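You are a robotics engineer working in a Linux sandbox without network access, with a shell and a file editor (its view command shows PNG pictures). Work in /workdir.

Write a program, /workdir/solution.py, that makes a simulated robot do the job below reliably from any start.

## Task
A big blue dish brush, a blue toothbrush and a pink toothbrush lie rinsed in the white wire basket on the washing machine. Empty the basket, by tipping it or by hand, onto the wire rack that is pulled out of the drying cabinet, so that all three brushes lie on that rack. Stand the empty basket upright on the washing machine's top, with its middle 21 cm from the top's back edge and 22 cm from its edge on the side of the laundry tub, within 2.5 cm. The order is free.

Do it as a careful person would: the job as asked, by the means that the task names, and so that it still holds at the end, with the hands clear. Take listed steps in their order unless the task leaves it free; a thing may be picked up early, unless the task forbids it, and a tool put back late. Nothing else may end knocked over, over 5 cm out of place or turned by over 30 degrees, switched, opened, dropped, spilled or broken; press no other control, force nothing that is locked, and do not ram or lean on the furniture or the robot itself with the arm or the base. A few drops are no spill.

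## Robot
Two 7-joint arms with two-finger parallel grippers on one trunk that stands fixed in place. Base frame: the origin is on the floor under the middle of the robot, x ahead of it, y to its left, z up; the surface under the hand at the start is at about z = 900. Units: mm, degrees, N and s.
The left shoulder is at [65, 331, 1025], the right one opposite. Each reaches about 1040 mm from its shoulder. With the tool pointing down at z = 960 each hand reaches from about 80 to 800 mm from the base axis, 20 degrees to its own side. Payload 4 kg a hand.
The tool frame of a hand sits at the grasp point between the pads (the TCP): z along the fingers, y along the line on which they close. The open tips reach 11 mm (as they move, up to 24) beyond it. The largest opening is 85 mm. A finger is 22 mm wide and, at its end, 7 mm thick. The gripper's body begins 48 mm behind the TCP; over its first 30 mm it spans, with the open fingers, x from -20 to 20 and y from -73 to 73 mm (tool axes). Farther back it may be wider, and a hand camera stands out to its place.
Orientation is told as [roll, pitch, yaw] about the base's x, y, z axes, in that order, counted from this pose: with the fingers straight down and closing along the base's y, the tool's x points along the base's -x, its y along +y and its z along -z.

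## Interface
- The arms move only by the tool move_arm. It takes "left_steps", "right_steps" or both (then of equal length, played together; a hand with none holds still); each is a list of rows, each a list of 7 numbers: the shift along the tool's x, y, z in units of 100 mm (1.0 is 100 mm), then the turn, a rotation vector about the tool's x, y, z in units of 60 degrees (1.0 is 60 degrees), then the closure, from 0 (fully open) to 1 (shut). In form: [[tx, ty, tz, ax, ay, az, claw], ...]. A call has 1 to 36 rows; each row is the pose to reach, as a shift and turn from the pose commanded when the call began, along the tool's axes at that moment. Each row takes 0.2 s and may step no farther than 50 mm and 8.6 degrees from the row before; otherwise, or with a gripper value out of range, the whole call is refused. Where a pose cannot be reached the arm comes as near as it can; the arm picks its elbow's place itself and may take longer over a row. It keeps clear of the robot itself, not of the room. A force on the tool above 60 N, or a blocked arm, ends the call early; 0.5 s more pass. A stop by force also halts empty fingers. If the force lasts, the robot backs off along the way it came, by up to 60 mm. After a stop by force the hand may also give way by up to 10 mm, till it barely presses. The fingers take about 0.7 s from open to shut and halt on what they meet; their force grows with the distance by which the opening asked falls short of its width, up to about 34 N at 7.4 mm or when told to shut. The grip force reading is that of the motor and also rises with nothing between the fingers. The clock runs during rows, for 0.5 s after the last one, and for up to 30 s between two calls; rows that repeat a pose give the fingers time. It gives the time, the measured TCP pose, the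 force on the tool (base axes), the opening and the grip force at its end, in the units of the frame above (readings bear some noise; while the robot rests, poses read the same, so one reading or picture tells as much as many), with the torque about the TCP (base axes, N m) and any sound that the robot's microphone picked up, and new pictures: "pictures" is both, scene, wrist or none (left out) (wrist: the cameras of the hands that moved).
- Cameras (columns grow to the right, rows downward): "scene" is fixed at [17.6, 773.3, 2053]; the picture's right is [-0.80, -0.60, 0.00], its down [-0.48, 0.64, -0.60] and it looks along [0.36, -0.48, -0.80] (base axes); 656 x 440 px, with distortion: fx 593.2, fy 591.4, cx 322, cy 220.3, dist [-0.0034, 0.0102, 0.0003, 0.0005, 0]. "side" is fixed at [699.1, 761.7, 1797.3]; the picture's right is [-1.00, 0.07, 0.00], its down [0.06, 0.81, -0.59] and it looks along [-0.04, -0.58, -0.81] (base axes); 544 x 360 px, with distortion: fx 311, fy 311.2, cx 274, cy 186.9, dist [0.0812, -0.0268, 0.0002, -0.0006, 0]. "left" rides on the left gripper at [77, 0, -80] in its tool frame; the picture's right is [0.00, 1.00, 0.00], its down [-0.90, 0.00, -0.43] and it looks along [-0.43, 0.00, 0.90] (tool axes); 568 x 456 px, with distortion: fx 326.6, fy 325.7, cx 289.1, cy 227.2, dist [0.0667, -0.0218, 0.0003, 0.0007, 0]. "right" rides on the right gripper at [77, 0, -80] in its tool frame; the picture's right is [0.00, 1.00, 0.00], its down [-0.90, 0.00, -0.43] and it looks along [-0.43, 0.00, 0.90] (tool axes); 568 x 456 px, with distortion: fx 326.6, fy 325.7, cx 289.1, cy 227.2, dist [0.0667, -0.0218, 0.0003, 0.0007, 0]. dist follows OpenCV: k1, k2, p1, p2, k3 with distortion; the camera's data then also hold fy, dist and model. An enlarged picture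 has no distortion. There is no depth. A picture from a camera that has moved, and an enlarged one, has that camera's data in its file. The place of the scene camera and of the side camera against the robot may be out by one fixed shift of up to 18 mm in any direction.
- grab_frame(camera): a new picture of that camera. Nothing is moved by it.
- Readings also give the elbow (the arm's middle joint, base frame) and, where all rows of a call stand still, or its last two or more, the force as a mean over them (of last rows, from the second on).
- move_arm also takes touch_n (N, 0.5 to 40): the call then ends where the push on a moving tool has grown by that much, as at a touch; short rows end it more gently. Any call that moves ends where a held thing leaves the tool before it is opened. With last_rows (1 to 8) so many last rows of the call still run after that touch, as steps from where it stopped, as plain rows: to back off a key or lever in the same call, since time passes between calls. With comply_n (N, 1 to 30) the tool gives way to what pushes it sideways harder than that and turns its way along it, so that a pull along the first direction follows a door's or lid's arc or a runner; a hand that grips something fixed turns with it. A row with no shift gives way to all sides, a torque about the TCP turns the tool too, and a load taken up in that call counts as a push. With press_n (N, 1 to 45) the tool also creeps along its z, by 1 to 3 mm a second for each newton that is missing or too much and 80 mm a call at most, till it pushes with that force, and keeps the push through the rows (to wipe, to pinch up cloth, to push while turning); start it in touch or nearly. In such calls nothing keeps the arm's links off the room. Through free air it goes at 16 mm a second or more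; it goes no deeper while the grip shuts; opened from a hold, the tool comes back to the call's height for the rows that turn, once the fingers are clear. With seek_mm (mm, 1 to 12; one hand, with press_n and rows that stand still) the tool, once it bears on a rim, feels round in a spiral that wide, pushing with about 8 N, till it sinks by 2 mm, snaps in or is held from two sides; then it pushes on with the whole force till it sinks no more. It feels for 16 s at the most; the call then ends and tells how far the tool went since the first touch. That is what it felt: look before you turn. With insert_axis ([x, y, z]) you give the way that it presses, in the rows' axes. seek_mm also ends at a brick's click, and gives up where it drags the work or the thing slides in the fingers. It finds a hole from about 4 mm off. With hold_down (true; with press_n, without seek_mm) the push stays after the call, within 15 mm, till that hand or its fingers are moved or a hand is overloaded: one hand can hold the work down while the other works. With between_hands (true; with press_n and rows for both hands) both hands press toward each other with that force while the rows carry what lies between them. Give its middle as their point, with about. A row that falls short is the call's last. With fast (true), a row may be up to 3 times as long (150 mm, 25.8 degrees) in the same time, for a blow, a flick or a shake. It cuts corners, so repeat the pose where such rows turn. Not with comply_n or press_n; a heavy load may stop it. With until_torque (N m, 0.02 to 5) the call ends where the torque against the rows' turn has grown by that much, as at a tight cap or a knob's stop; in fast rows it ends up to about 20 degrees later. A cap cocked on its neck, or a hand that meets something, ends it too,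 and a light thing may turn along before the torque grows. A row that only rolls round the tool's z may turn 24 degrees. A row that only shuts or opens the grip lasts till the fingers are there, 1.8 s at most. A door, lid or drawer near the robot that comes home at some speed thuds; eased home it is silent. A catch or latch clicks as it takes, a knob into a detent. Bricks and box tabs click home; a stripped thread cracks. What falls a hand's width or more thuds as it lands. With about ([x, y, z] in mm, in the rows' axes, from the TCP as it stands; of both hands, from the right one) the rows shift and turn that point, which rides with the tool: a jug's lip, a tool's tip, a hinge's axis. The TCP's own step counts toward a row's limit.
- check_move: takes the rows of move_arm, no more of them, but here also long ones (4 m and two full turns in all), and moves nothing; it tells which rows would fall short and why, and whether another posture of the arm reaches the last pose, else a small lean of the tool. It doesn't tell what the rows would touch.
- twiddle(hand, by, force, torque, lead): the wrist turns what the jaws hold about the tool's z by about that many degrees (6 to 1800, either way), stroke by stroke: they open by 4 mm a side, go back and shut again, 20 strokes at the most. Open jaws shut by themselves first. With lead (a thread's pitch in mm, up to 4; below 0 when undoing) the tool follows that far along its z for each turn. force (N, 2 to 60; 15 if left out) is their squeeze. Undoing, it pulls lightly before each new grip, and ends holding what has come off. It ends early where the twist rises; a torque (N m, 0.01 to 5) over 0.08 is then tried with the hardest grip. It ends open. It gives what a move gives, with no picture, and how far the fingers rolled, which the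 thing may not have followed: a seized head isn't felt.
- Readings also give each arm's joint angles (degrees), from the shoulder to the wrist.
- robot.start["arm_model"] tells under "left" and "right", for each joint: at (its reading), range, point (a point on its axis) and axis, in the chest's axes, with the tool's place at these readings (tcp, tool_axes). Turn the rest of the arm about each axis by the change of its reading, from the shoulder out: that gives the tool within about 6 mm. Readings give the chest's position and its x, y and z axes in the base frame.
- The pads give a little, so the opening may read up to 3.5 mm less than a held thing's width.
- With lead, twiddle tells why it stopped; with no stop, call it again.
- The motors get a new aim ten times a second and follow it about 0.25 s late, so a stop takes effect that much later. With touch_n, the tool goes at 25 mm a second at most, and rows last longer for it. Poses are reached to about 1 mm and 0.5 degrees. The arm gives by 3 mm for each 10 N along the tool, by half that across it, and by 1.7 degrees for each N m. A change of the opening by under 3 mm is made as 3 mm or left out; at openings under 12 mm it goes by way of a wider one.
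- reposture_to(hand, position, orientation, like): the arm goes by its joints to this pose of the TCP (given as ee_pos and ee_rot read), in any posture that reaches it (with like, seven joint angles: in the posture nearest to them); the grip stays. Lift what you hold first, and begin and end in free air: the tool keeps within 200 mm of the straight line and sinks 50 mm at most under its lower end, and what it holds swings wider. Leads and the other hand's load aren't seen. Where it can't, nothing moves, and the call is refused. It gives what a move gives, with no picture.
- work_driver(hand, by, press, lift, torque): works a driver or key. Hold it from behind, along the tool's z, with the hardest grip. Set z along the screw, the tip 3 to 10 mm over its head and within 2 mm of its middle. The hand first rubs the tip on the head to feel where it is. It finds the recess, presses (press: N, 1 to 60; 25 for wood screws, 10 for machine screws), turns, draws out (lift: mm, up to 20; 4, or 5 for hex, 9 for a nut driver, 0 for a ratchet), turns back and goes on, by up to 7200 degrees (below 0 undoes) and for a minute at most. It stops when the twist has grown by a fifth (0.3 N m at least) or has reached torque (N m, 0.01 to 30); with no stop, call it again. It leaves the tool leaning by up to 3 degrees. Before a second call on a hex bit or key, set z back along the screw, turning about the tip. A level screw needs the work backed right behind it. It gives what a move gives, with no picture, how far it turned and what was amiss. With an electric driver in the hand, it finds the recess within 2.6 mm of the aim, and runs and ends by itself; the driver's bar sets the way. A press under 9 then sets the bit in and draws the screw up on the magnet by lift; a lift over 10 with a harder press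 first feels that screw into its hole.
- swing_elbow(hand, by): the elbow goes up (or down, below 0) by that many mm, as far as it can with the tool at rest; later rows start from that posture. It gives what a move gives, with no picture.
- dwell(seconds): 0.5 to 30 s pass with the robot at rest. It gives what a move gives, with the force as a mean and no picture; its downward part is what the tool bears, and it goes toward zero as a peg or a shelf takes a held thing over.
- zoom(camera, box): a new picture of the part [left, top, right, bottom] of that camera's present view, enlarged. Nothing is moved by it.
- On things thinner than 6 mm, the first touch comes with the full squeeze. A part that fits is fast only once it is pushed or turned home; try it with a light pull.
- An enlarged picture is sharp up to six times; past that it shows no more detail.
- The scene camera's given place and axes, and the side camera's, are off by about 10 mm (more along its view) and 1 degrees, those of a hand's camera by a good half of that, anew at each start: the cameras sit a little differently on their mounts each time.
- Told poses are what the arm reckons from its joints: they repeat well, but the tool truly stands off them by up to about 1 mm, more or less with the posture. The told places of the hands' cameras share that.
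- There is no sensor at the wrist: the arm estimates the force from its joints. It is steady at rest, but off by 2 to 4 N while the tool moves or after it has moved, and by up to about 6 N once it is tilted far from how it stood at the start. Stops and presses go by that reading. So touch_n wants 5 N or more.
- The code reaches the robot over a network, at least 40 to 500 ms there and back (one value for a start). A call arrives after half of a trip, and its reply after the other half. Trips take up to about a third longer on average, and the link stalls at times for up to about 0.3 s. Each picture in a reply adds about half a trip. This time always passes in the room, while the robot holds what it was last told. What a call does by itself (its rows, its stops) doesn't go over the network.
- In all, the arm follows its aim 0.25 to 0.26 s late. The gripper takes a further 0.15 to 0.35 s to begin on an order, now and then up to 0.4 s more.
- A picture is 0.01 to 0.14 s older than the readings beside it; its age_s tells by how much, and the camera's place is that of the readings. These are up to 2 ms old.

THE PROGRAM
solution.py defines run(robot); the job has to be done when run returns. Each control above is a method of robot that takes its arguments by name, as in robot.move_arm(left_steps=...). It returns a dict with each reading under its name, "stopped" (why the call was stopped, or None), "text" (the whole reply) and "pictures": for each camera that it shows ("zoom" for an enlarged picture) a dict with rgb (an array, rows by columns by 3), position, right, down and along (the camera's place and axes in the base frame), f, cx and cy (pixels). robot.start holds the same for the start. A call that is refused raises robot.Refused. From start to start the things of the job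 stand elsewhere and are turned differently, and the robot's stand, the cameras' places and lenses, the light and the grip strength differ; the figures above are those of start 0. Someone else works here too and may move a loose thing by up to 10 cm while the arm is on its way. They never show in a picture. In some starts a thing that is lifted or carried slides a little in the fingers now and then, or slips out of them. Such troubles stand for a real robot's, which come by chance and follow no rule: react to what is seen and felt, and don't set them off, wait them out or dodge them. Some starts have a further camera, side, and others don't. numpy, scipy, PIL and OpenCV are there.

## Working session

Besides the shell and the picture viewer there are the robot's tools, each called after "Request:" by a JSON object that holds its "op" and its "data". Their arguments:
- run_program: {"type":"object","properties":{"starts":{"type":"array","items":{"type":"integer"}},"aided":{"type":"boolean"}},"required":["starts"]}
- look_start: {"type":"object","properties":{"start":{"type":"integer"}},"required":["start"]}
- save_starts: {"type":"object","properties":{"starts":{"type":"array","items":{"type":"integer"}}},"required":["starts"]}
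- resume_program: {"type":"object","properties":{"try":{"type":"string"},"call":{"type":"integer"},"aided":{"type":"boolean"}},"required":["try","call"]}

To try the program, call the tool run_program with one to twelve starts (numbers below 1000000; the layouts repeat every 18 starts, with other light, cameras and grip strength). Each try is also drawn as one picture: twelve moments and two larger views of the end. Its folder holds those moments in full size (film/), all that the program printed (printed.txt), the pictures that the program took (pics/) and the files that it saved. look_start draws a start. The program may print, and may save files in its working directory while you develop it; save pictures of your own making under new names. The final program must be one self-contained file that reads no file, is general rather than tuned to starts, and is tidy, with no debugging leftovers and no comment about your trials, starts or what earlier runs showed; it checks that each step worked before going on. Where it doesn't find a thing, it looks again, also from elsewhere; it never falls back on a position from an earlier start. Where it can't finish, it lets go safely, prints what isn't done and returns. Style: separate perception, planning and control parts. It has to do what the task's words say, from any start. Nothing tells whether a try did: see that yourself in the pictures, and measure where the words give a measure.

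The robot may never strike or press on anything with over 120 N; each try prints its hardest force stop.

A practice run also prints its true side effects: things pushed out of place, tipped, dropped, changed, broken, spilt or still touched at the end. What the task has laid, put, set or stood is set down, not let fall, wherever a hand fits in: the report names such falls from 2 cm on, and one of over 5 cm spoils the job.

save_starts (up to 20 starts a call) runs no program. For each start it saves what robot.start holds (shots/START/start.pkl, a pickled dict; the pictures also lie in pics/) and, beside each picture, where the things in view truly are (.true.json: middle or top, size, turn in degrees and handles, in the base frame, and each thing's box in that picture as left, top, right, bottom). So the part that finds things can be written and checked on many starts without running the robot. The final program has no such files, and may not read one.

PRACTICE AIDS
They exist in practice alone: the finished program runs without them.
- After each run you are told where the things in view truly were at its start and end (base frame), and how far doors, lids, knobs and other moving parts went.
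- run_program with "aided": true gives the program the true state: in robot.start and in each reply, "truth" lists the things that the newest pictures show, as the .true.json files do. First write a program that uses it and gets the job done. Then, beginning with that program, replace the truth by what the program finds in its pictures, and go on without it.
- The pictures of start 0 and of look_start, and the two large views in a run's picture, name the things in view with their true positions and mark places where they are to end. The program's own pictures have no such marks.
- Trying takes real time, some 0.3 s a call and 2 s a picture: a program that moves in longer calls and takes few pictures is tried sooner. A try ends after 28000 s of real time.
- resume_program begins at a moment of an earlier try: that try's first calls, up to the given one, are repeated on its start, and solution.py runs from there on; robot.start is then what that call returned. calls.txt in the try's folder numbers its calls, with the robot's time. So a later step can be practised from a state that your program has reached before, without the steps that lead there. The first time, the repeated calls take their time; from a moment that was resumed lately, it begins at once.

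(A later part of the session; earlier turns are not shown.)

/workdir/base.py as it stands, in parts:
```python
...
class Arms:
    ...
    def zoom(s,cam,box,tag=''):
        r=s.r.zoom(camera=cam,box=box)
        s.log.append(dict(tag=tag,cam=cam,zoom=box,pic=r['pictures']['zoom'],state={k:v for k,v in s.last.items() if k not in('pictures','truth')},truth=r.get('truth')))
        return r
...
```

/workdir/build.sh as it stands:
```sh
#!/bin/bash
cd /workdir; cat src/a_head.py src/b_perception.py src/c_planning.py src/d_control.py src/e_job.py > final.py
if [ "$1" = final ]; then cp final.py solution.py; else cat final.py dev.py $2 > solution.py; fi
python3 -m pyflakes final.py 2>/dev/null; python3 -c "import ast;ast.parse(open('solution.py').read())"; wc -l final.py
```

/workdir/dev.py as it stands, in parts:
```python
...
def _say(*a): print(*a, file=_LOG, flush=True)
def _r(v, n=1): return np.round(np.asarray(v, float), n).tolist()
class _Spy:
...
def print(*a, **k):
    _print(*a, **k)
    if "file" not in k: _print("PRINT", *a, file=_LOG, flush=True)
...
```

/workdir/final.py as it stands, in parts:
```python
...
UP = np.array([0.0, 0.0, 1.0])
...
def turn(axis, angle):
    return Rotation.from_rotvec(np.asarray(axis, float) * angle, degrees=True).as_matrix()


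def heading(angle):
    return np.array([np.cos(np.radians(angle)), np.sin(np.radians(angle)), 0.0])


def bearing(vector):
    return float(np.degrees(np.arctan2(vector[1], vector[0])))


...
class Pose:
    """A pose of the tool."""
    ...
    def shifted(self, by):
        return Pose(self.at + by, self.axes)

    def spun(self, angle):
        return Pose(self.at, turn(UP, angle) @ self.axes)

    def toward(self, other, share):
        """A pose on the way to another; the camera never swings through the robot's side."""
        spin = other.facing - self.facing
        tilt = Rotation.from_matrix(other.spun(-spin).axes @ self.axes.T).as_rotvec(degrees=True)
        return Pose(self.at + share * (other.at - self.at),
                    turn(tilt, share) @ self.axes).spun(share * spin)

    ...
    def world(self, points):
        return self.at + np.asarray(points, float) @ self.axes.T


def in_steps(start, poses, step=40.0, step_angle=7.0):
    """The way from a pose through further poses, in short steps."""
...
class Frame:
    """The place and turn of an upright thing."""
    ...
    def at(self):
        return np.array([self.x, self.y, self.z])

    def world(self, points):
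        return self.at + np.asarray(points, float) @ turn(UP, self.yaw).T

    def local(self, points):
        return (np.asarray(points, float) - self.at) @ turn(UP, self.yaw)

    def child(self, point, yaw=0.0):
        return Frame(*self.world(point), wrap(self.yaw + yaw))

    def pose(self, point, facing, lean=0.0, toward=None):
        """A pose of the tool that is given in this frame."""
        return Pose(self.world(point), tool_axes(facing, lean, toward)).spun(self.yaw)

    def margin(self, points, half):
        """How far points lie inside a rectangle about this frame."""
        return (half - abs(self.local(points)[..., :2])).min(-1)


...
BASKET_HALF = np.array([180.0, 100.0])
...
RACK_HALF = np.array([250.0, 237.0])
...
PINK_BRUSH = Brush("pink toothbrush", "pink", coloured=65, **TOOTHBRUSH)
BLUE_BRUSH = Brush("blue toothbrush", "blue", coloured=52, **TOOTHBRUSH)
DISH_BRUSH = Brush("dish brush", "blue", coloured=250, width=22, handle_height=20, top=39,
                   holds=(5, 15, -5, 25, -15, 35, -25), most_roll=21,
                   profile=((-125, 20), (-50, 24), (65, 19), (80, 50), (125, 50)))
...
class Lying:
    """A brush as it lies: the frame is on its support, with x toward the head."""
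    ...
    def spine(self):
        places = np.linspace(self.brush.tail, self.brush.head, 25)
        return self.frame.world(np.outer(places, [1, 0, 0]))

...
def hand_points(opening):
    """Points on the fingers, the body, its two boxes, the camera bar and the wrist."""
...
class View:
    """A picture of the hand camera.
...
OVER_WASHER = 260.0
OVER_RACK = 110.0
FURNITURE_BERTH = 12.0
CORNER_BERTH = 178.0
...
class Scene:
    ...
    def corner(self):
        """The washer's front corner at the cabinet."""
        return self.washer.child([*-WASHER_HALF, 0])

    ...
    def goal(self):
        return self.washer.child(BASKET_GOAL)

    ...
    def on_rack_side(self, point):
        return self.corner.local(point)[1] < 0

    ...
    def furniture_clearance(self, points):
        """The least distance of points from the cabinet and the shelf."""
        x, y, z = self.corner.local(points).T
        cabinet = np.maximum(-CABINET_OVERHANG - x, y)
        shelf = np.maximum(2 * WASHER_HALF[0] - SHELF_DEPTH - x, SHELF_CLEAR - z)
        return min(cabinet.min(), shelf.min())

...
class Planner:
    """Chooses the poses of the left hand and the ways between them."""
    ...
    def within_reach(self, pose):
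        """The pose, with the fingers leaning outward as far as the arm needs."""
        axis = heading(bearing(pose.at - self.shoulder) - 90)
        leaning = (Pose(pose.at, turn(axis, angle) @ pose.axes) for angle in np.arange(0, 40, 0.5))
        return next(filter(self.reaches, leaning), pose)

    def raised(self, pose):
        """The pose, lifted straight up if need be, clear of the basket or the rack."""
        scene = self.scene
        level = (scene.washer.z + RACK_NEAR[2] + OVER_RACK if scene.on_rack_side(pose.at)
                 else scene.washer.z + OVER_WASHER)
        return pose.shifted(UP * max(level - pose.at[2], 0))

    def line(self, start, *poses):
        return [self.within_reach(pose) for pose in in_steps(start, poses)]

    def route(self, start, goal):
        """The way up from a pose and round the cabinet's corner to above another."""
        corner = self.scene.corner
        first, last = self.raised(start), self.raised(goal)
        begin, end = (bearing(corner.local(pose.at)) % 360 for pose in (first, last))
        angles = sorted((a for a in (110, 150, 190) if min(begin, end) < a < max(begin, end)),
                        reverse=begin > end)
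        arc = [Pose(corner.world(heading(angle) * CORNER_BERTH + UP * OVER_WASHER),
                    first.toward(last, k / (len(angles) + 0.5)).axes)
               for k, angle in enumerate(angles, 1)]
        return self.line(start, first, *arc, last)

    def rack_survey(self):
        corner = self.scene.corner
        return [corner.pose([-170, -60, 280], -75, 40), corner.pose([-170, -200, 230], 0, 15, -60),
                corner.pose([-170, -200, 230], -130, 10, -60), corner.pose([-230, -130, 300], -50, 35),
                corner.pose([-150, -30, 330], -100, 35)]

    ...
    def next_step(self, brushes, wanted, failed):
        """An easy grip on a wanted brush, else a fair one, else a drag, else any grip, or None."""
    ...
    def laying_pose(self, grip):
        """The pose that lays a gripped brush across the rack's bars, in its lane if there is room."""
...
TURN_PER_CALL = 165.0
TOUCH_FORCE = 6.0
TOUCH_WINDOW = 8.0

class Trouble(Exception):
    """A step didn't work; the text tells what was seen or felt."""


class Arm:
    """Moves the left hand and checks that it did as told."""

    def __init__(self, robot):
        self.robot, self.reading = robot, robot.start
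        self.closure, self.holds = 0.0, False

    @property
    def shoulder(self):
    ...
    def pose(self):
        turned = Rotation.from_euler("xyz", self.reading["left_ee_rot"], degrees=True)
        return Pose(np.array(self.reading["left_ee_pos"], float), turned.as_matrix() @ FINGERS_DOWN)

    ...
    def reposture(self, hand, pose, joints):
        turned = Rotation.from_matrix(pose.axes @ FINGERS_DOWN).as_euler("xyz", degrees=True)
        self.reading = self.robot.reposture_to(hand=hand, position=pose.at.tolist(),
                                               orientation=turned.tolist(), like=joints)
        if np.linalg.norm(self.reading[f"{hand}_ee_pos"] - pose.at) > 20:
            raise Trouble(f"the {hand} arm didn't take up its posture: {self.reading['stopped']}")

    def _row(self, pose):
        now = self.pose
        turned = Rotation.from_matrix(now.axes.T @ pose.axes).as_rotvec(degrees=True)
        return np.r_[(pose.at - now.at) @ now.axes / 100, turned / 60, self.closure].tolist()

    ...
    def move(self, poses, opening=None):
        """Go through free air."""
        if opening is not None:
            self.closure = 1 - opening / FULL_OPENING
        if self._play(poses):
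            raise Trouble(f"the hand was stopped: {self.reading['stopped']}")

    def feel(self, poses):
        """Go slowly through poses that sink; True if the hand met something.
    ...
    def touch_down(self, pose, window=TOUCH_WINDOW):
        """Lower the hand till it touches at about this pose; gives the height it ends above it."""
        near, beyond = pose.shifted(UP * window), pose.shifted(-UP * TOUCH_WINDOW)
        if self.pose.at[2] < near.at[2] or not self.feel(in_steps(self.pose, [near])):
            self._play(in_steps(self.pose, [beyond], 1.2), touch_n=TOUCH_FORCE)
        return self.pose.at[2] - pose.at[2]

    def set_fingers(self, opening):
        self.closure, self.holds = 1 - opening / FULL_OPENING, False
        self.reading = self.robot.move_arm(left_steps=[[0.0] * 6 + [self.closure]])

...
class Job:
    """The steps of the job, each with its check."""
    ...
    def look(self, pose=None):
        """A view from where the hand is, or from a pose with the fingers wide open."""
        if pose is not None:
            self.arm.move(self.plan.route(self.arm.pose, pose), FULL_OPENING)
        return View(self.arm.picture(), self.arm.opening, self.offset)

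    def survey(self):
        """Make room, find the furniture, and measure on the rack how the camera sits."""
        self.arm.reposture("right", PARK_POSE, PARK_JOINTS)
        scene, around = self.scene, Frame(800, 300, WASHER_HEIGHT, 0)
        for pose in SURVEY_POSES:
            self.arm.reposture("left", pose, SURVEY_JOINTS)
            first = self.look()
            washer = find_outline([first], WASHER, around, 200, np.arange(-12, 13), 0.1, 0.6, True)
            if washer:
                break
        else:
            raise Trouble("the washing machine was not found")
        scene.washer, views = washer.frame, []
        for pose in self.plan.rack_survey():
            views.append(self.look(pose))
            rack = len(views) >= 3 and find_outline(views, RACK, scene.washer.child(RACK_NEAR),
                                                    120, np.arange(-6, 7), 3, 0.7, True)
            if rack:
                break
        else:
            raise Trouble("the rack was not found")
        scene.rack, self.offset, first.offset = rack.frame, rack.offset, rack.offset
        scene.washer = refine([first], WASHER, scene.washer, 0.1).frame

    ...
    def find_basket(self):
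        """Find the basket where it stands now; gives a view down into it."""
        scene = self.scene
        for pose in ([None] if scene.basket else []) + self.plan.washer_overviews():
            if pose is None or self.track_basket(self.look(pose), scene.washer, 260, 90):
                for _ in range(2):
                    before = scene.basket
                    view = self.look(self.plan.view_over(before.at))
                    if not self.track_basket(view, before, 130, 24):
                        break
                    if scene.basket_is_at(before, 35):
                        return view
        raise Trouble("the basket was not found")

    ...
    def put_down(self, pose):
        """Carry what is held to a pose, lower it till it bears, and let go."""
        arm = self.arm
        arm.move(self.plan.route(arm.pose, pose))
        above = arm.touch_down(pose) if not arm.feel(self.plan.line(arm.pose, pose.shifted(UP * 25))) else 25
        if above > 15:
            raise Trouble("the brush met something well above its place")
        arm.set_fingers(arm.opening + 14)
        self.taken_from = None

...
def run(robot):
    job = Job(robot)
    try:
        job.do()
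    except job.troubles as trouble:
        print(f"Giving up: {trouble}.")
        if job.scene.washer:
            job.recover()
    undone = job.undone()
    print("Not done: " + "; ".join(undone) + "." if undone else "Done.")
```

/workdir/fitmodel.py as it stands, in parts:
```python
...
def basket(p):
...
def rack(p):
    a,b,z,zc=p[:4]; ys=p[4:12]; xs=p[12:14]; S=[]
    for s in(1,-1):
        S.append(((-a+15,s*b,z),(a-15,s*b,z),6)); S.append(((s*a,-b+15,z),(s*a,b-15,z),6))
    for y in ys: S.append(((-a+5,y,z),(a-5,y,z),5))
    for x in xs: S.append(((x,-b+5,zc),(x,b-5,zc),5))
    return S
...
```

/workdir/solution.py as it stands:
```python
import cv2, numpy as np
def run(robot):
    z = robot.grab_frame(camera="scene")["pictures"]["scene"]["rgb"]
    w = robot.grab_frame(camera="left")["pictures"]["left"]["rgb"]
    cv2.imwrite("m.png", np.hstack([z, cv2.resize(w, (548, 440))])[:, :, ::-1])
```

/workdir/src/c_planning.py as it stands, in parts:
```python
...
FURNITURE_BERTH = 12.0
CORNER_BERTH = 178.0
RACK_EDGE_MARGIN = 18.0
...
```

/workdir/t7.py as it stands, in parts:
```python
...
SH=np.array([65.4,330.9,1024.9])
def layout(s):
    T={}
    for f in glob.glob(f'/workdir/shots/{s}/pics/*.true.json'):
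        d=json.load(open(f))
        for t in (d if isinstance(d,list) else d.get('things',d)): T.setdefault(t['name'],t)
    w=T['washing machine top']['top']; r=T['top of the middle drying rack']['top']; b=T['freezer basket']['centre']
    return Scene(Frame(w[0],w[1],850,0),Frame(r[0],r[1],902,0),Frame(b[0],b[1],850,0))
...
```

```bash
cd /workdir
python3 - <<'EOF'
def sub(path, old, new):
    s=open(path).read(); assert s.count(old)==1,(path,old,s.count(old)); open(path,'w').write(s.replace(old,new))
A,B,C,D,E=[f'src/{n}.py' for n in ('a_head','b_perception','c_planning','d_control','e_job')]
sub(A,'''    def toward(self, other, share):''','''    def leaned(self, angle, toward):
        return Pose(self.at, turn(heading(toward - 90), angle) @ self.axes)

    def toward(self, other, share):''')
sub(C,'''        axis = heading(bearing(pose.at - self.shoulder) - 90)
        leaning = (Pose(pose.at, turn(axis, angle) @ pose.axes) for angle in np.arange(0, 40, 0.5))
''','''        outward = bearing(pose.at - self.shoulder)
        leaning = (pose.leaned(angle, outward) for angle in np.arange(0, 40, 0.5))
''')
sub(C,'''    def route(self, start, goal):
        """The way up from a pose and round the cabinet's corner to above another."""''','''    def route(self, start, goal, higher=0.0):
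        """The way up from a pose and round the cabinet's corner to above another."""''')
sub(C,'UP * OVER_WASHER),','UP * (OVER_WASHER + higher)),')
sub(C,'''    def rack_survey(self):''','''    def carry_route(self, start, goal):
        """The way with a brush to over a pose, fit for one that swings head down in the fingers.

        It is high enough for that, and it ends leaning, so that such a brush slides level.
        """
        def high(pose):
            beyond = max(self.scene.corner.local(pose.at)[0] - BEFORE_SHELF, 0)
            return self.raised(pose).shifted(UP * HANG_ROOM - heading(self.scene.washer.yaw) * beyond)

        arrival = goal.leaned(ARRIVAL_LEAN, goal.facing).shifted(UP * ARRIVAL_HEIGHT)
        return (self.line(start, self.raised(start), high(start))
                + self.route(high(start), high(arrival), HANG_ROOM) + self.line(high(arrival), arrival))

    def rack_survey(self):''')
sub(C,'''FURNITURE_BERTH =''','''HANG_ROOM = 105.0
BEFORE_SHELF = 180.0
ARRIVAL_LEAN = 35.0
ARRIVAL_HEIGHT = 90.0
FURNITURE_BERTH =''')
sub(D,'''    def _row(self, pose):''','''    def restore_posture(self):
        """Bring the elbow back over the arm's line if it has wandered off to a side."""
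        if abs(self.reading["left_joint angles"][2]) > ELBOW_DRIFT:
            outward = bearing(self.pose.at - self.shoulder)
            self.reposture("left", self.pose, [-outward, 15, 0, 80, 0, 60, outward - self.pose.facing])

    def _row(self, pose):''')
sub(D,'''TOUCH_FORCE =''','''ELBOW_DRIFT = 20.0
TOUCH_FORCE =''')
sub(E,'''FULL_OPENING)
        return View(''','''FULL_OPENING)
            if not self.scene.on_rack_side(pose.at):
                self.arm.restore_posture()
        return View(''')
sub(E,'''        arm.move(self.plan.route(arm.pose, pose))
        above = arm.touch_down(pose) if not arm.feel(self.plan.line(arm.pose, pose.shifted(UP * 25))) else 25
        if above > 15:
''','''        arm.move(self.plan.carry_route(arm.pose, pose))
        if arm.feel(self.plan.line(arm.pose, pose.shifted(UP * 20))) or arm.touch_down(pose) > 15:
''')
EOF
./build.sh dev; cat > t10.py <<'EOF'
exec(open('t7.py').read().split("if __name__")[0])
for s in range(18):
    sc=layout(s); P=Planner(sc,SH)
    br={b:Lying(b,sc.basket.child([x,y,6])) for b,x,y in((DISH_BRUSH,0,35),(PINK_BRUSH,-62,-31),(BLUE_BRUSH,8,-6))}
    out=[]
    while br:
        g=P.next_step(br,list(br),[]); lp=P.laying_pose(g); b=g.lying.brush
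        way=P.carry_route(g.pose,lp); h=hand_points(g.opening); sp=(g.lying.spine()+UP*10-g.pose.at)@g.pose.axes
        hang=np.array([[0,0,19+170]])
        fc=min(sc.furniture_clearance(p.world(h)) for p in way); bc=min(sc.furniture_clearance(p.world(sp)) for p in way)
        hb=[(sc.basket.margin(p.world(hang),BASKET_HALF)[0],p.world(hang)[0,2]) for p in in_steps(way[0],way[1:],5)]
        low=min(z for m,z in hb if -25<m<10)
        edge=min(p.world(hang)[0,2] for p in in_steps(way[0],way[1:],5) if abs(sc.rack.margin(p.world(hang),RACK_HALF)[0])<12)
        lean=max(np.degrees(np.arccos(-p.axes[2,2])) for p in way)
        out.append(f"n{len(way)} f{fc:.0f} b{bc:.0f} rim{low:.0f} edge{edge:.0f} l{lean:.0f} {all(map(P.reaches,way))}")
        sc.on_rack[b]=Lying(b,Frame(lp.at[0],lp.at[1],902,-90)); del br[b]
    print(s,' | '.join(out))
EOF
python3 t10.py
```

```text
1316 final.py
0 n36 f45 b25 rim1030 edge1047 l36 True | n32 f67 b11 rim1027 edge1043 l35 True | n35 f35 b24 rim1027 edge1044 l35 True
1 n34 f46 b25 rim1031 edge1047 l36 True | n30 f67 b11 rim1028 edge1043 l35 True | n34 f35 b24 rim1028 edge1044 l35 True
2 n34 f39 b25 rim1031 edge1047 l36 True | n30 f67 b11 rim1028 edge1043 l35 True | n34 f35 b24 rim1028 edge1044 l35 True
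3 n34 f36 b25 rim1030 edge1047 l36 True | n31 f67 b11 rim1028 edge1043 l35 True | n34 f33 b24 rim1028 edge1045 l36 True
4 n34 f26 b25 rim1030 edge1047 l36 True | n32 f59 b11 rim1027 edge1043 l35 True | n34 f27 b24 rim1027 edge1045 l36 True
5 n33 f56 b25 rim1031 edge1047 l36 True | n30 f67 b11 rim1028 edge1043 l35 True | n33 f35 b18 rim1028 edge1044 l35 True
6 n36 f25 b25 rim1030 edge1047 l36 True | n33 f56 b11 rim1027 edge1043 l35 True | n35 f15 b24 rim1027 edge1044 l35 True
7 n36 f13 b24 rim1031 edge1053 l41 True | n33 f32 b11 rim1027 edge1043 l35 True | n36 f12 b16 rim1029 edge1050 l40 True
8 n35 f13 b24 rim1031 edge1053 l41 True | n33 f33 b11 rim1027 edge1043 l35 True | n35 f12 b24 rim1029 edge1050 l40 True
9 n33 f50 b25 rim1031 edge1047 l36 True | n30 f67 b11 rim1028 edge1043 l35 True | n33 f35 b24 rim1029 edge1044 l35 True
10 n34 f23 b24 rim1032 edge1053 l41 True | n33 f23 b11 rim1027 edge1043 l35 True | n35 f20 b23 rim1030 edge1050 l40 True
11 n33 f50 b25 rim1031 edge1047 l36 True | n30 f67 b11 rim1028 edge1043 l35 True | n33 f35 b24 rim1029 edge1044 l35 True
12 n35 f36 b25 rim1030 edge1047 l36 True | n31 f67 b11 rim1027 edge1043 l35 True | n34 f33 b24 rim1027 edge1044 l35 True
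13 n35 f47 b25 rim1030 edge1047 l36 True | n31 f67 b11 rim1027 edge1043 l35 True | n34 f35 b24 rim1027 edge1044 l35 True
14 n36 f41 b25 rim1029 edge1047 l36 True | n33 f67 b11 rim1028 edge1043 l35 True | n36 f35 b23 rim1029 edge1050 l40 True
15 n34 f30 b25 rim1030 edge1047 l36 True | n31 f66 b11 rim1027 edge1043 l35 True | n34 f27 b24 rim1028 edge1044 l35 True
16 n33 f45 b25 rim1031 edge1047 l36 True | n30 f43 b11 rim1028 edge1043 l35 True | n33 f35 b24 rim1029 edge1044 l35 True
17 n35 f36 b25 rim1031 edge1047 l36 True | n31 f67 b11 rim1027 edge1043 l35 True | n34 f33 b24 rim1027 edge1044 l35 True
```

```bash
cd /workdir && sed -i 's/CORNER_BERTH = 178.0/CORNER_BERTH = 190.0/' src/c_planning.py && grep -B1 laying_pose runs/017_start33/dev.txt | cut -c1-100; grep -E 'find_outline (W|R)' runs/017_start33/dev.txt | head -3; cat > x5.py <<'EOF'

Arm.shoulder = np.array([65.4, 330.9, 1024.9])
def run(robot):
    robot = _Spy(robot)
    job = Job(robot); sc = job.scene; arm = job.arm
    sc.washer, sc.rack, sc.basket = Frame(775, 350, 850, 0), Frame(420, -235, 901.5, 0), Frame(698, 304, 850, 0)
    arm.closure, arm.holds = 1.0, True
    goal = Pose(np.array([320.5, -155.1, arm.pose.at[2] + 45.5]), arm.pose.spun(-90 - arm.pose.facing).axes); ims = []
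    def shot():
        z = robot.zoom(camera="scene", box=[330, 0, 630, 225])["pictures"]["zoom"]["rgb"] if 0 else robot._r.zoom(camera="scene", box=[330, 0, 630, 225])["pictures"]["zoom"]["rgb"]
        ims.append(np.vstack([cv2.resize(z, (400, 300)), cv2.resize(robot._r.grab_frame(camera="left")["pictures"]["left"]["rgb"], (400, 320))]))
    def about(p, a):
        q = p.leaned(a, -90); pin = np.array([0, 0, 17.]); return q.shifted(p.world(pin) - q.world(pin))
    try:
        arm.move(job.plan.carry_route(arm.pose, goal)); arm.feel(job.plan.line(arm.pose, goal.shifted(UP * 20))); arm.touch_down(goal)
        arm.move([about(goal, a).shifted(UP * (1 + 11 * np.sin(np.radians(a)))) for a in range(5, 56, 5)])
        arm.move(job.plan.line(arm.pose, arm.pose.shifted(UP * 170), goal.shifted(UP * 170)))
        _say("hang 1"); 
        arm.move(job.plan.line(arm.pose, about(goal, -25).shifted(UP * 170)))
        _say("T", arm.feel(job.plan.line(arm.pose, about(goal, -25).shifted(UP * 100))))
        arm.move(job.plan.line(arm.pose, goal.shifted(UP * 170)))
        shot()
        # sweep against the rack's near edge to bring it to the vertical
        arm.move(job.plan.line(arm.pose, goal.shifted(np.array([0, 290, 170])), goal.shifted(np.array([0, 290, 90]))))
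        arm.move(in_steps(arm.pose, [goal.shifted(np.array([0, 158 + 4, 90]))], 10))
        arm.move(job.plan.line(arm.pose, goal.shifted(np.array([0, 220, 170])), goal.shifted(UP * 180)))
        shot(); _say("LAY")
        arrival = goal.leaned(ARRIVAL_LEAN, goal.facing).shifted(UP * ARRIVAL_HEIGHT)
        arm.move(job.plan.line(arm.pose, arrival.shifted(UP * 105), arrival)); shot()
        _say("felt", arm.feel(job.plan.line(arm.pose, goal.shifted(UP * 20))))
        _say("above", arm.touch_down(goal)); arm.set_fingers(arm.opening + 14)
        arm.move(job.plan.line(arm.pose, goal.shifted(UP * 100)))
    finally:
        cv2.imwrite("m.png", np.hstack(ims)[:, :, ::-1])
EOF
./build.sh dev x5.py
```

```text
23 move 1  t 63.8 [704.1, 335.0, 881.6] [-6.4, 0.0, -179.3] w 19.3 F [-0.3, 1.2, 5.7] q [4.0, 54.0, 
    laying_pose [246.8, -173.3, 926.1] z[0.1, 0.0, -0.99] (0.1s)
--
42 move 1  t 109.8 [626.5, 276.5, 880.4] [2.9, 0.1, -179.3] w 15.1 F [0.6, 3.5, 6.6] q [-3.0, 44.0, 
    laying_pose [320.3, -158.0, 925.5] z[-0.05, -0.0, -1.0] (0.1s)
--
61 move 1  t 155.4 [718.8, 295.1, 880.0] [0.0, 0.2, -177.5] w 14.8 F [-1.0, 1.6, 6.5] q [-4.0, 58.0,
    laying_pose [371.3, -177.8, 924.5] z[0.0, 0.0, -1.0] (0.1s)
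    find_outline W [773.3, 349.4, 850.0] 0.3 s0.91 v0.90 [0.0, -2.1, -4.7, 0.2, 0.2, -0.1] (1.8s)
    find_outline R [419.6, -237.7, 901.1] 0.2 s0.93 v0.64 [-2.6, -0.5, -5.2, 0.3, 0.5, -0.1] (2.4s)
    find_outline W [773.9, 348.2, 850.0] 0.2 s0.90 v0.74 [-2.6, -0.5, -5.2, 0.3, 0.5, -0.1] (1.0s)
1316 final.py
```

Request:
{"op": "resume_program", "data": {"try": "017_start33", "call": 42}}

```text
start 33: the program ran to its end; ended at 164 s after 25 calls; force stops 0; side effects: none; picture: runs/021_start33/film.png
truly, at the start (base frame, mm): dish brush middle [698.0, 339.0, 876.0], turned 0.0 degrees; top of the middle drying rack top [420.0, -235.0, 900.0], turned -90.0 degrees; toothbrush middle [668.0, 274.0, 864.0], turned 0.0 degrees; toothbrush middle [738.0, 299.0, 864.0], turned 0.0 degrees; freezer basket middle [698.0, 304.0, 935.0], turned -90.0 degrees; washing machine top top [775.0, 350.0, 850.0], turned -90.0 degrees; middle drying rack middle [420.0, -235.0, 896.0], slid to 360.0 (shut 0.0, open 360.0); washing machine start button middle [494.0, 95.0, 760.0], slid to -0.0 (shut 0.0, open 2.0); washing machine power button middle [494.0, 200.0, 760.0], slid to -0.0 (shut 0.0, open 2.0); washing machine program dial middle [486.0, 355.0, 776.0], turned to 0.0 degrees (shut 0.0, open 315.0)
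truly, at the end (base frame, mm): dish brush middle [249.0, -167.0, 920.0], turned -89.0 degrees; top of the middle drying rack top [420.0, -235.0, 900.0], turned -90.0 degrees; toothbrush middle [321.0, -197.0, 908.0], turned -90.0 degrees; toothbrush middle [738.0, 297.0, 864.0], turned 1.0 degrees; freezer basket middle [698.0, 302.0, 935.0], turned -89.0 degrees; washing machine top top [775.0, 350.0, 850.0], turned -90.0 degrees; middle drying rack middle [420.0, -235.0, 896.0], slid to 359.7 (shut 0.0, open 360.0); drying cabinet door middle [199.0, -510.0, 884.0], turned to 86.0 degrees (shut 0.0, open 86.0)
truly, parts that move: middle drying rack slides from 0 (shut) to 360 (open) mm: 360 at the start, 359.7 to 360 on the way, 359.7 at the end; washing machine start button slides from 0 (shut) to 2 (open) mm: -0 at the start, -0 to -0 on the way, -0 at the end; washing machine power button slides from 0 (shut) to 2 (open) mm: -0 at the start, -0 to -0 on the way, -0 at the end; washing machine program dial turns from 0 (shut) to 315 (open) degrees: 0 at the start, 0 to 0 on the way, 0 at the end; drying cabinet door turns from 0 (shut) to 86 (open) degrees: 86 at the start, 86 to 86 on the way, 86 at the end; washing machine soap drawer slides from 0 (shut) to 200 (open) mm: 0 at the start, 0 to 0 on the way, 0 at the end; washing machine drum turns from 0 (shut) to 120 (open) degrees: 0 at the start, 0 to 0 on the way, 0 at the end
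```

```bash
cd /workdir && cut -c1-150 runs/021_start33/dev.txt | sed 's/ q \[[^]]*\]//'
```

```text
1 move 31  t 116.7 [320.2, -157.4, 1015.2] [3.1, 35.3, 90.1] w 15.1 F [-0.3, 2.0, 1.7] 
2 move 5 T t 120.0 [320.9, -154.1, 946.2] [3.0, -0.3, 90.0] w 15.1 F [0.5, 1.6, 2.0] 
3 move 1 T t 121.1 [320.6, -155.5, 934.4] [3.1, 0.2, 90.1] w 15.1 F [-0.9, 3.3, 1.5] 
4 move 14 T t 124.4 [320.8, -155.4, 924.6] [2.6, 0.2, 90.1] w 15.1 F [-1.5, 1.6, 2.0] stopped in row 13 
5 move 11  t 127.2 [320.7, -141.2, 931.9] [2.5, 55.0, 89.8] w 14.8 F [-1.1, -0.5, 7.2] 
6 move 13  t 130.6 [320.5, -154.6, 1092.5] [3.1, 0.0, 89.8] w 14.8 F [-1.3, 1.4, 2.4] 
hang 1
7 move 4  t 132.1 [320.5, -162.3, 1094.8] [-4.5, -10.5, 92.2] w 14.8 F [-1.1, 2.5, 2.2] 
8 move 3 T t 135.6 [321.1, -162.4, 1024.4] [-0.8, -17.7, 91.3] w 14.8 F [0.9, 2.0, 1.4] 
T False
9 move 3  t 137.5 [320.8, -155.0, 1095.1] [2.7, 0.3, 90.1] w 14.8 F [-0.3, 2.0, 1.8] 
10 move 10  t 140.5 [319.6, 135.0, 1016.9] [2.8, 0.1, 90.1] w 14.8 F [2.1, 2.9, 1.9] 
11 move 13  t 144.4 [321.0, 8.1, 1016.1] [2.9, 0.1, 90.1] w 14.8 F [-1.4, 0.3, 2.1] 
12 move 9  t 146.8 [320.0, -156.3, 1105.3] [3.1, -0.1, 89.6] w 14.8 F [-1.5, 0.8, 1.4] 
LAY
13 move 8  t 149.3 [320.6, -155.2, 1016.8] [2.8, 35.4, 90.1] w 14.8 F [-2.7, 1.9, 1.4] 
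14 move 5 T t 152.8 [320.6, -154.5, 967.0] [3.0, 9.6, 90.2] w 14.8 F [-1.7, 0.8, 1.7] stopped in row 5 (
15 move 15 T t 156.4 [320.2, -155.3, 948.0] [2.7, 0.8, 89.9] w 14.8 F [0.1, 1.3, 5.1] 
felt False
16 move 1 T t 157.6 [320.7, -155.0, 932.2] [3.2, -0.3, 90.0] w 14.8 F [-1.3, 1.2, 3.4] 
17 move 12 T t 160.4 [321.0, -154.9, 924.8] [2.6, 0.0, 90.0] w 14.8 F [0.7, 1.9, 3.1] stopped in row 11 
above -1.2000000000000455
18 move 1  t 162.0 [321.0, -155.0, 924.4] [2.6, -0.3, 90.0] w 28.8 F [0.6, 0.8, 0.7] 
19 move 3  t 164.0 [320.7, -155.0, 1025.2] [3.1, 0.2, 90.1] w 28.8 F [0.8, 3.3, 0.9] 
```

View /workdir/runs/021_start33/m.png

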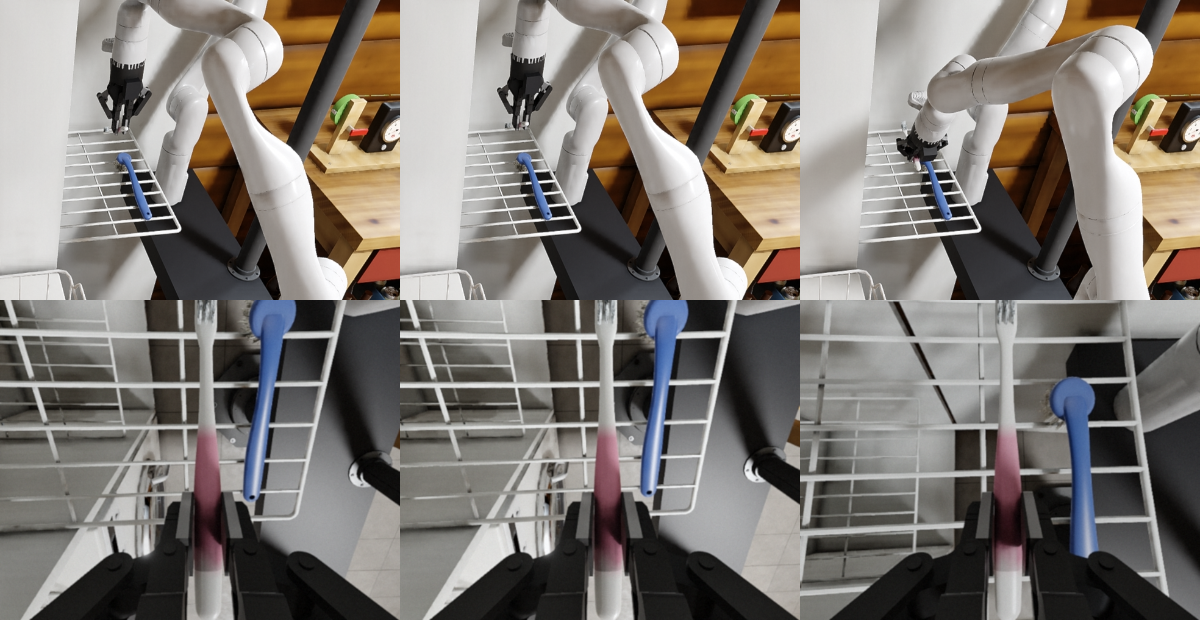

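```bash
cd /workdir && python3 - <<'EOF'
s=open('x5.py').read()
i=s.index('        _say("hang 1")'); j=s.index('        shot(); _say("LAY")')
s=s[:i]+'''        P = lambda y, z: goal.shifted(np.array([0, y, z]))
        arm.move(job.plan.line(arm.pose, P(320, 170), P(320, 35))); arm.move(in_steps(arm.pose, [P(158 + 25, 35)], 10))
        arm.move(job.plan.line(arm.pose, P(260, 35), P(260, 80))); shot()
        arm.move(in_steps(arm.pose, [P(158 + 3, 80)], 10))
        arm.move(job.plan.line(arm.pose, P(220, 80), P(220, 190), P(0, 190)))
'''+s[j:]
open('x5.py','w').write(s)
EOF
./build.sh dev x5.py
```

```text
1316 final.py
```

Request:
{"op": "resume_program", "data": {"try": "017_start33", "call": 42}}

```text
start 33: the program ran to its end; ended at 156 s after 24 calls; force stops 0; side effects: none; picture: runs/022_start33/film.png
truly, at the start (base frame, mm): dish brush middle [698.0, 339.0, 876.0], turned 0.0 degrees; top of the middle drying rack top [420.0, -235.0, 900.0], turned -90.0 degrees; toothbrush middle [668.0, 274.0, 864.0], turned 0.0 degrees; toothbrush middle [738.0, 299.0, 864.0], turned 0.0 degrees; freezer basket middle [698.0, 304.0, 935.0], turned -90.0 degrees; washing machine top top [775.0, 350.0, 850.0], turned -90.0 degrees; middle drying rack middle [420.0, -235.0, 896.0], slid to 360.0 (shut 0.0, open 360.0); washing machine start button middle [494.0, 95.0, 760.0], slid to -0.0 (shut 0.0, open 2.0); washing machine power button middle [494.0, 200.0, 760.0], slid to -0.0 (shut 0.0, open 2.0); washing machine program dial middle [486.0, 355.0, 776.0], turned to 0.0 degrees (shut 0.0, open 315.0)
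truly, at the end (base frame, mm): dish brush middle [249.0, -167.0, 920.0], turned -89.0 degrees; top of the middle drying rack top [420.0, -235.0, 900.0], turned -90.0 degrees; toothbrush middle [300.0, -176.0, 907.0], turned -93.0 degrees; toothbrush middle [738.0, 297.0, 864.0], turned 1.0 degrees; freezer basket middle [698.0, 302.0, 935.0], turned -89.0 degrees; washing machine top top [775.0, 350.0, 850.0], turned -90.0 degrees; middle drying rack middle [420.0, -235.0, 896.0], slid to 359.9 (shut 0.0, open 360.0); drying cabinet door middle [199.0, -510.0, 884.0], turned to 86.0 degrees (shut 0.0, open 86.0)
truly, parts that move: middle drying rack slides from 0 (shut) to 360 (open) mm: 360 at the start, 359.9 to 360 on the way, 359.9 at the end; washing machine start button slides from 0 (shut) to 2 (open) mm: -0 at the start, -0 to -0 on the way, -0 at the end; washing machine power button slides from 0 (shut) to 2 (open) mm: -0 at the start, -0 to -0 on the way, -0 at the end; washing machine program dial turns from 0 (shut) to 315 (open) degrees: 0 at the start, 0 to 0 on the way, 0 at the end; washing machine soap drawer slides from 0 (shut) to 200 (open) mm: 0 at the start, 0 to 0 on the way, 0 at the end; drying cabinet door turns from 0 (shut) to 86 (open) degrees: 86 at the start, 86 to 86 on the way, 86 at the end
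```

```bash
cd /workdir && cut -c1-150 runs/022_start33/dev.txt | sed 's/ q \[[^]]*\]//' | tail -17
```

```text
5 move 11  t 127.1 [320.5, -141.5, 931.9] [2.3, 54.9, 89.6] w 14.8 F [-1.5, -0.7, 7.8] 
6 move 13  t 131.1 [320.6, -154.4, 1091.9] [3.0, 0.3, 90.0] w 14.8 F [-0.9, 1.1, 2.9] 
7 move 12  t 134.1 [320.3, 164.9, 962.0] [3.0, 0.0, 89.9] w 14.8 F [2.2, 3.6, 0.5] 
8 move 14  t 137.5 [321.1, 29.2, 960.0] [2.9, -0.4, 90.0] w 14.8 F [0.9, 7.3, 1.3] 
9 move 4  t 138.9 [320.6, 104.6, 1006.1] [3.0, 0.7, 90.0] w 14.8 F [0.0, 3.2, 1.2] 
10 move 10  t 141.8 [320.4, 6.2, 1005.5] [2.6, -0.2, 90.0] w 14.8 F [-0.8, 3.8, 0.0] 
11 move 11  t 144.7 [321.3, -155.6, 1116.7] [3.0, 0.2, 89.9] w 14.8 F [2.1, 1.9, 1.1] 
LAY
12 move 8  t 147.2 [320.6, -154.3, 1020.7] [3.1, 35.7, 90.3] w 14.8 F [-0.1, 4.4, 9.4] 
13 move 6 T t 148.6 [321.0, -155.1, 1019.7] [2.8, 35.1, 89.9] w 14.8 F [0.6, 0.5, 1.8] stopped in row 1 (
14 move 36 T t 150.3 [320.8, -154.4, 1017.2] [3.0, 33.7, 90.3] w 14.8 F [-0.6, 1.1, 1.8] stopped in row 6
felt True
15 move 5 T t 151.4 [320.9, -154.6, 1016.8] [2.8, 33.2, 90.2] w 14.8 F [-0.2, 1.0, 0.7] stopped in row 1 
16 move 36 T t 153.1 [320.7, -155.1, 1016.4] [2.9, 32.0, 90.0] w 14.8 F [-1.3, 0.7, 2.4] stopped in row 5
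above 90.39999999999998
17 move 1  t 154.7 [320.9, -154.2, 1016.0] [2.9, 31.2, 90.4] w 28.8 F [-0.5, 1.3, 1.4] 
18 move 5  t 156.3 [320.5, -154.7, 1026.0] [3.1, 0.1, 89.8] w 28.8 F [0.7, 0.9, 1.5] 
```

View /workdir/runs/022_start33/m.png

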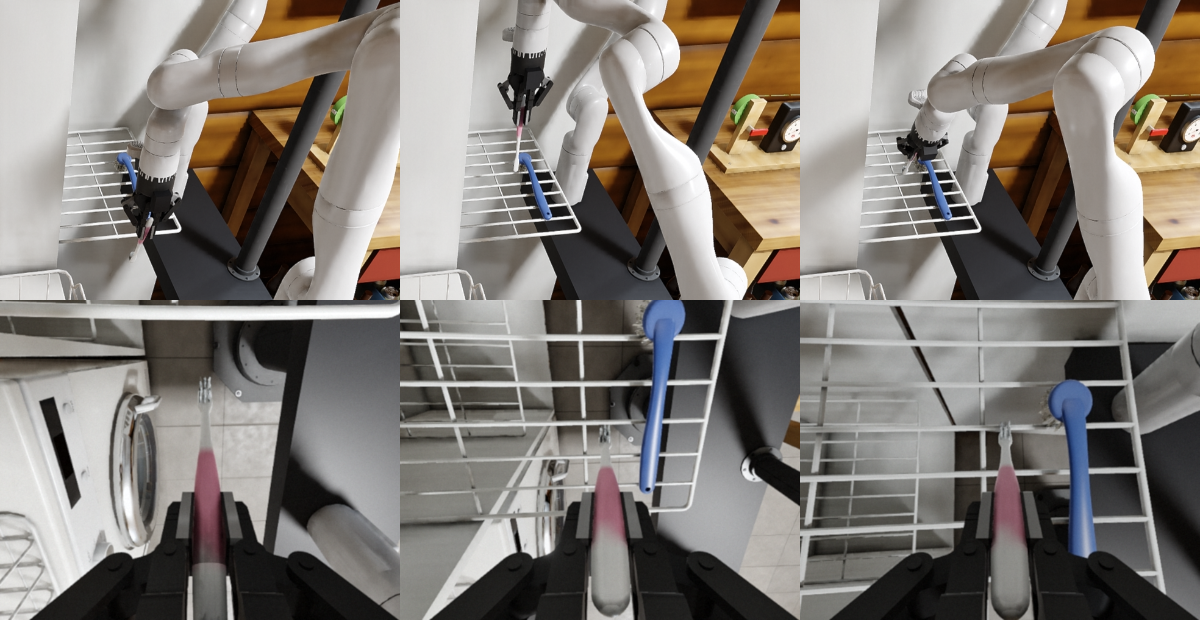

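```bash
cd /workdir && python3 - <<'EOF'
def sub(path, old, new):
    s=open(path).read(); assert s.count(old)==1,(path,old,s.count(old)); open(path,'w').write(s.replace(old,new))
A,B,C,D,E=[f'src/{n}.py' for n in ('a_head','b_perception','c_planning','d_control','e_job')]
s=open(C).read()
i=s.index('    def carry_route('); j=s.index('    def rack_survey(')
s=s[:i]+'''    def carry_route(self, start, goal):
        """The way with a brush to just over a pose, fit for one that hangs head down.

        It is high enough for that and ends on a slant backward, which folds such a brush level.
        """
        def high(pose):
            beyond = max(self.scene.corner.local(pose.at)[0] - BEFORE_SHELF, 0)
            return self.raised(pose).shifted(UP * HANG_ROOM - heading(self.scene.washer.yaw) * beyond)

        end = goal.shifted(UP * SLANT_END)
        slant = end.leaned(SLANT_LEAN, end.facing).shifted((UP + heading(end.facing)) * SLANT_RUN)
        return (self.line(start, self.raised(start), high(start))
                + self.route(high(start), high(slant), HANG_ROOM)
                + self.line(high(slant), slant) + in_steps(slant, [end], 16))

'''+s[j:]
s=s.replace('''ARRIVAL_LEAN = 35.0
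ARRIVAL_HEIGHT = 90.0
''','''SLANT_LEAN = 35.0
SLANT_RUN = 95.0
SLANT_END = 35.0
''')
open(C,'w').write(s)
sub(E,'''        if arm.feel(self.plan.line(arm.pose, pose.shifted(UP * 20))) or arm.touch_down(pose) > 15:
''','''        if arm.touch_down(pose) > 15:
''')
s=open('x5.py').read()
i=s.index('        arrival = '); j=s.index('        _say("above"')
s=s[:i]+'''        arm.move(job.plan.carry_route(arm.pose, goal)); shot()
'''+s[j:]
open('x5.py','w').write(s)
EOF
./build.sh dev x5.py; python3 t10.py | sed -n '1p;4p;8p;11p;17p'
```

```text
1319 final.py
0 n47 f45 b33 rim1030 edge1047 l36 True | n43 f72 b20 rim1027 edge1043 l35 True | n46 f35 b33 rim1027 edge1044 l36 False
3 n45 f36 b33 rim1030 edge1047 l36 True | n42 f72 b20 rim1027 edge1043 l35 True | n45 f33 b33 rim1028 edge1045 l38 False
7 n47 f13 b32 rim1031 edge1053 l41 True | n44 f32 b20 rim1027 edge1043 l35 True | n47 f12 b25 rim1029 edge1050 l40 True
10 n46 f23 b32 rim1032 edge1053 l41 True | n44 f23 b20 rim1027 edge1043 l35 True | n46 f20 b32 rim1030 edge1050 l40 True
16 n44 f45 b33 rim1031 edge1047 l36 True | n41 f43 b20 rim1028 edge1043 l35 True | n44 f35 b33 rim1029 edge1044 l35 True/workdir/t10.py:14: RuntimeWarning: invalid value encountered in arccos
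  lean=max(np.degrees(np.arccos(-p.axes[2,2])) for p in way)
```

Request:
{"op": "resume_program", "data": {"try": "017_start33", "call": 42}}

```text
start 33: the program ran to its end; ended at 160 s after 23 calls; force stops 0; side effects: none; picture: runs/023_start33/film.png
truly, at the start (base frame, mm): dish brush middle [698.0, 339.0, 876.0], turned 0.0 degrees; top of the middle drying rack top [420.0, -235.0, 900.0], turned -90.0 degrees; toothbrush middle [668.0, 274.0, 864.0], turned 0.0 degrees; toothbrush middle [738.0, 299.0, 864.0], turned 0.0 degrees; freezer basket middle [698.0, 304.0, 935.0], turned -90.0 degrees; washing machine top top [775.0, 350.0, 850.0], turned -90.0 degrees; middle drying rack middle [420.0, -235.0, 896.0], slid to 360.0 (shut 0.0, open 360.0); washing machine start button middle [494.0, 95.0, 760.0], slid to -0.0 (shut 0.0, open 2.0); washing machine power button middle [494.0, 200.0, 760.0], slid to -0.0 (shut 0.0, open 2.0); washing machine program dial middle [486.0, 355.0, 776.0], turned to 0.0 degrees (shut 0.0, open 315.0)
truly, at the end (base frame, mm): dish brush middle [249.0, -167.0, 920.0], turned -89.0 degrees; top of the middle drying rack top [420.0, -235.0, 900.0], turned -90.0 degrees; toothbrush middle [320.0, -196.0, 908.0], turned -90.0 degrees; toothbrush middle [738.0, 297.0, 864.0], turned 1.0 degrees; freezer basket middle [698.0, 302.0, 935.0], turned -89.0 degrees; washing machine top top [775.0, 350.0, 850.0], turned -90.0 degrees; middle drying rack middle [420.0, -235.0, 896.0], slid to 359.7 (shut 0.0, open 360.0); drying cabinet door middle [199.0, -510.0, 884.0], turned to 86.0 degrees (shut 0.0, open 86.0)
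truly, parts that move: middle drying rack slides from 0 (shut) to 360 (open) mm: 360 at the start, 359.7 to 360 on the way, 359.7 at the end; washing machine start button slides from 0 (shut) to 2 (open) mm: -0 at the start, -0 to -0 on the way, -0 at the end; washing machine power button slides from 0 (shut) to 2 (open) mm: -0 at the start, -0 to -0 on the way, -0 at the end; washing machine program dial turns from 0 (shut) to 315 (open) degrees: 0 at the start, 0 to 0 on the way, 0 at the end; washing machine soap drawer slides from 0 (shut) to 200 (open) mm: 0 at the start, 0 to 0 on the way, 0 at the end; drying cabinet door turns from 0 (shut) to 86 (open) degrees: 86 at the start, 86 to 86 on the way, 86 at the end
```

```bash
cd /workdir && cut -c1-150 runs/023_start33/dev.txt | sed 's/ q \[[^]]*\]//' | tail -9; python3 - <<'EOF'
def sub(path, old, new):
    s=open(path).read(); assert s.count(old)==1,(path,old,s.count(old)); open(path,'w').write(s.replace(old,new))
A,B,C,D,E=[f'src/{n}.py' for n in ('a_head','b_perception','c_planning','d_control','e_job')]
sub(C,'''    def line(self, start, *poses):
        return [self.within_reach(pose) for pose in in_steps(start, poses)]''','''    def line(self, start, *poses, step=40.0):
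        return [self.within_reach(pose) for pose in in_steps(start, poses, step)]''')
sub(C,'in_steps(slant, [end], 16))','self.line(slant, end, step=16))')
sub(D,'''class Arm:''','''class Missing(Exception):
    """Something that the job needs was not found, though it was looked for from several places."""


class Arm:''')
s=open(E).read()
for t in ('"the washing machine was not found"','"the rack was not found"','"the basket was not found"'):
    assert 'Trouble('+t in s; s=s.replace('Trouble('+t,'Missing('+t)
s=s.replace('''    except job.troubles as trouble:
        print(f"Giving up''','''    except (Missing, *job.troubles) as trouble:
        print(f"Giving up''')
open(E,'w').write(s)
EOF
./build.sh dev
```

```text
11 move 10  t 142.5 [320.2, 6.6, 1004.9] [3.0, -0.5, 90.1] w 14.8 F [0.3, 3.8, 1.2] 
12 move 11  t 146.1 [320.3, -154.3, 1118.3] [2.9, 0.7, 90.0] w 14.8 F [0.2, 2.1, 0.8] 
LAY
13 move 22  t 151.6 [319.8, -155.0, 963.0] [2.9, 0.5, 89.9] w 14.8 F [-0.3, -0.2, 2.6] 
14 move 1 T t 153.7 [321.6, -153.5, 932.6] [3.0, 0.3, 89.7] w 14.8 F [-1.3, 1.9, 5.4] 
15 move 13 T t 156.7 [321.0, -155.1, 924.6] [2.7, -0.2, 90.2] w 14.8 F [-0.8, 1.9, 4.0] stopped in row 1
above -1.3999999999999773
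16 move 1  t 158.3 [320.9, -155.2, 924.6] [2.6, -0.7, 90.2] w 28.8 F [-0.3, 2.0, 2.1] 
17 move 3  t 160.2 [320.6, -155.1, 1025.0] [3.1, 0.2, 90.2] w 28.8 F [0.7, 1.6, 2.5] 
1323 final.py
```

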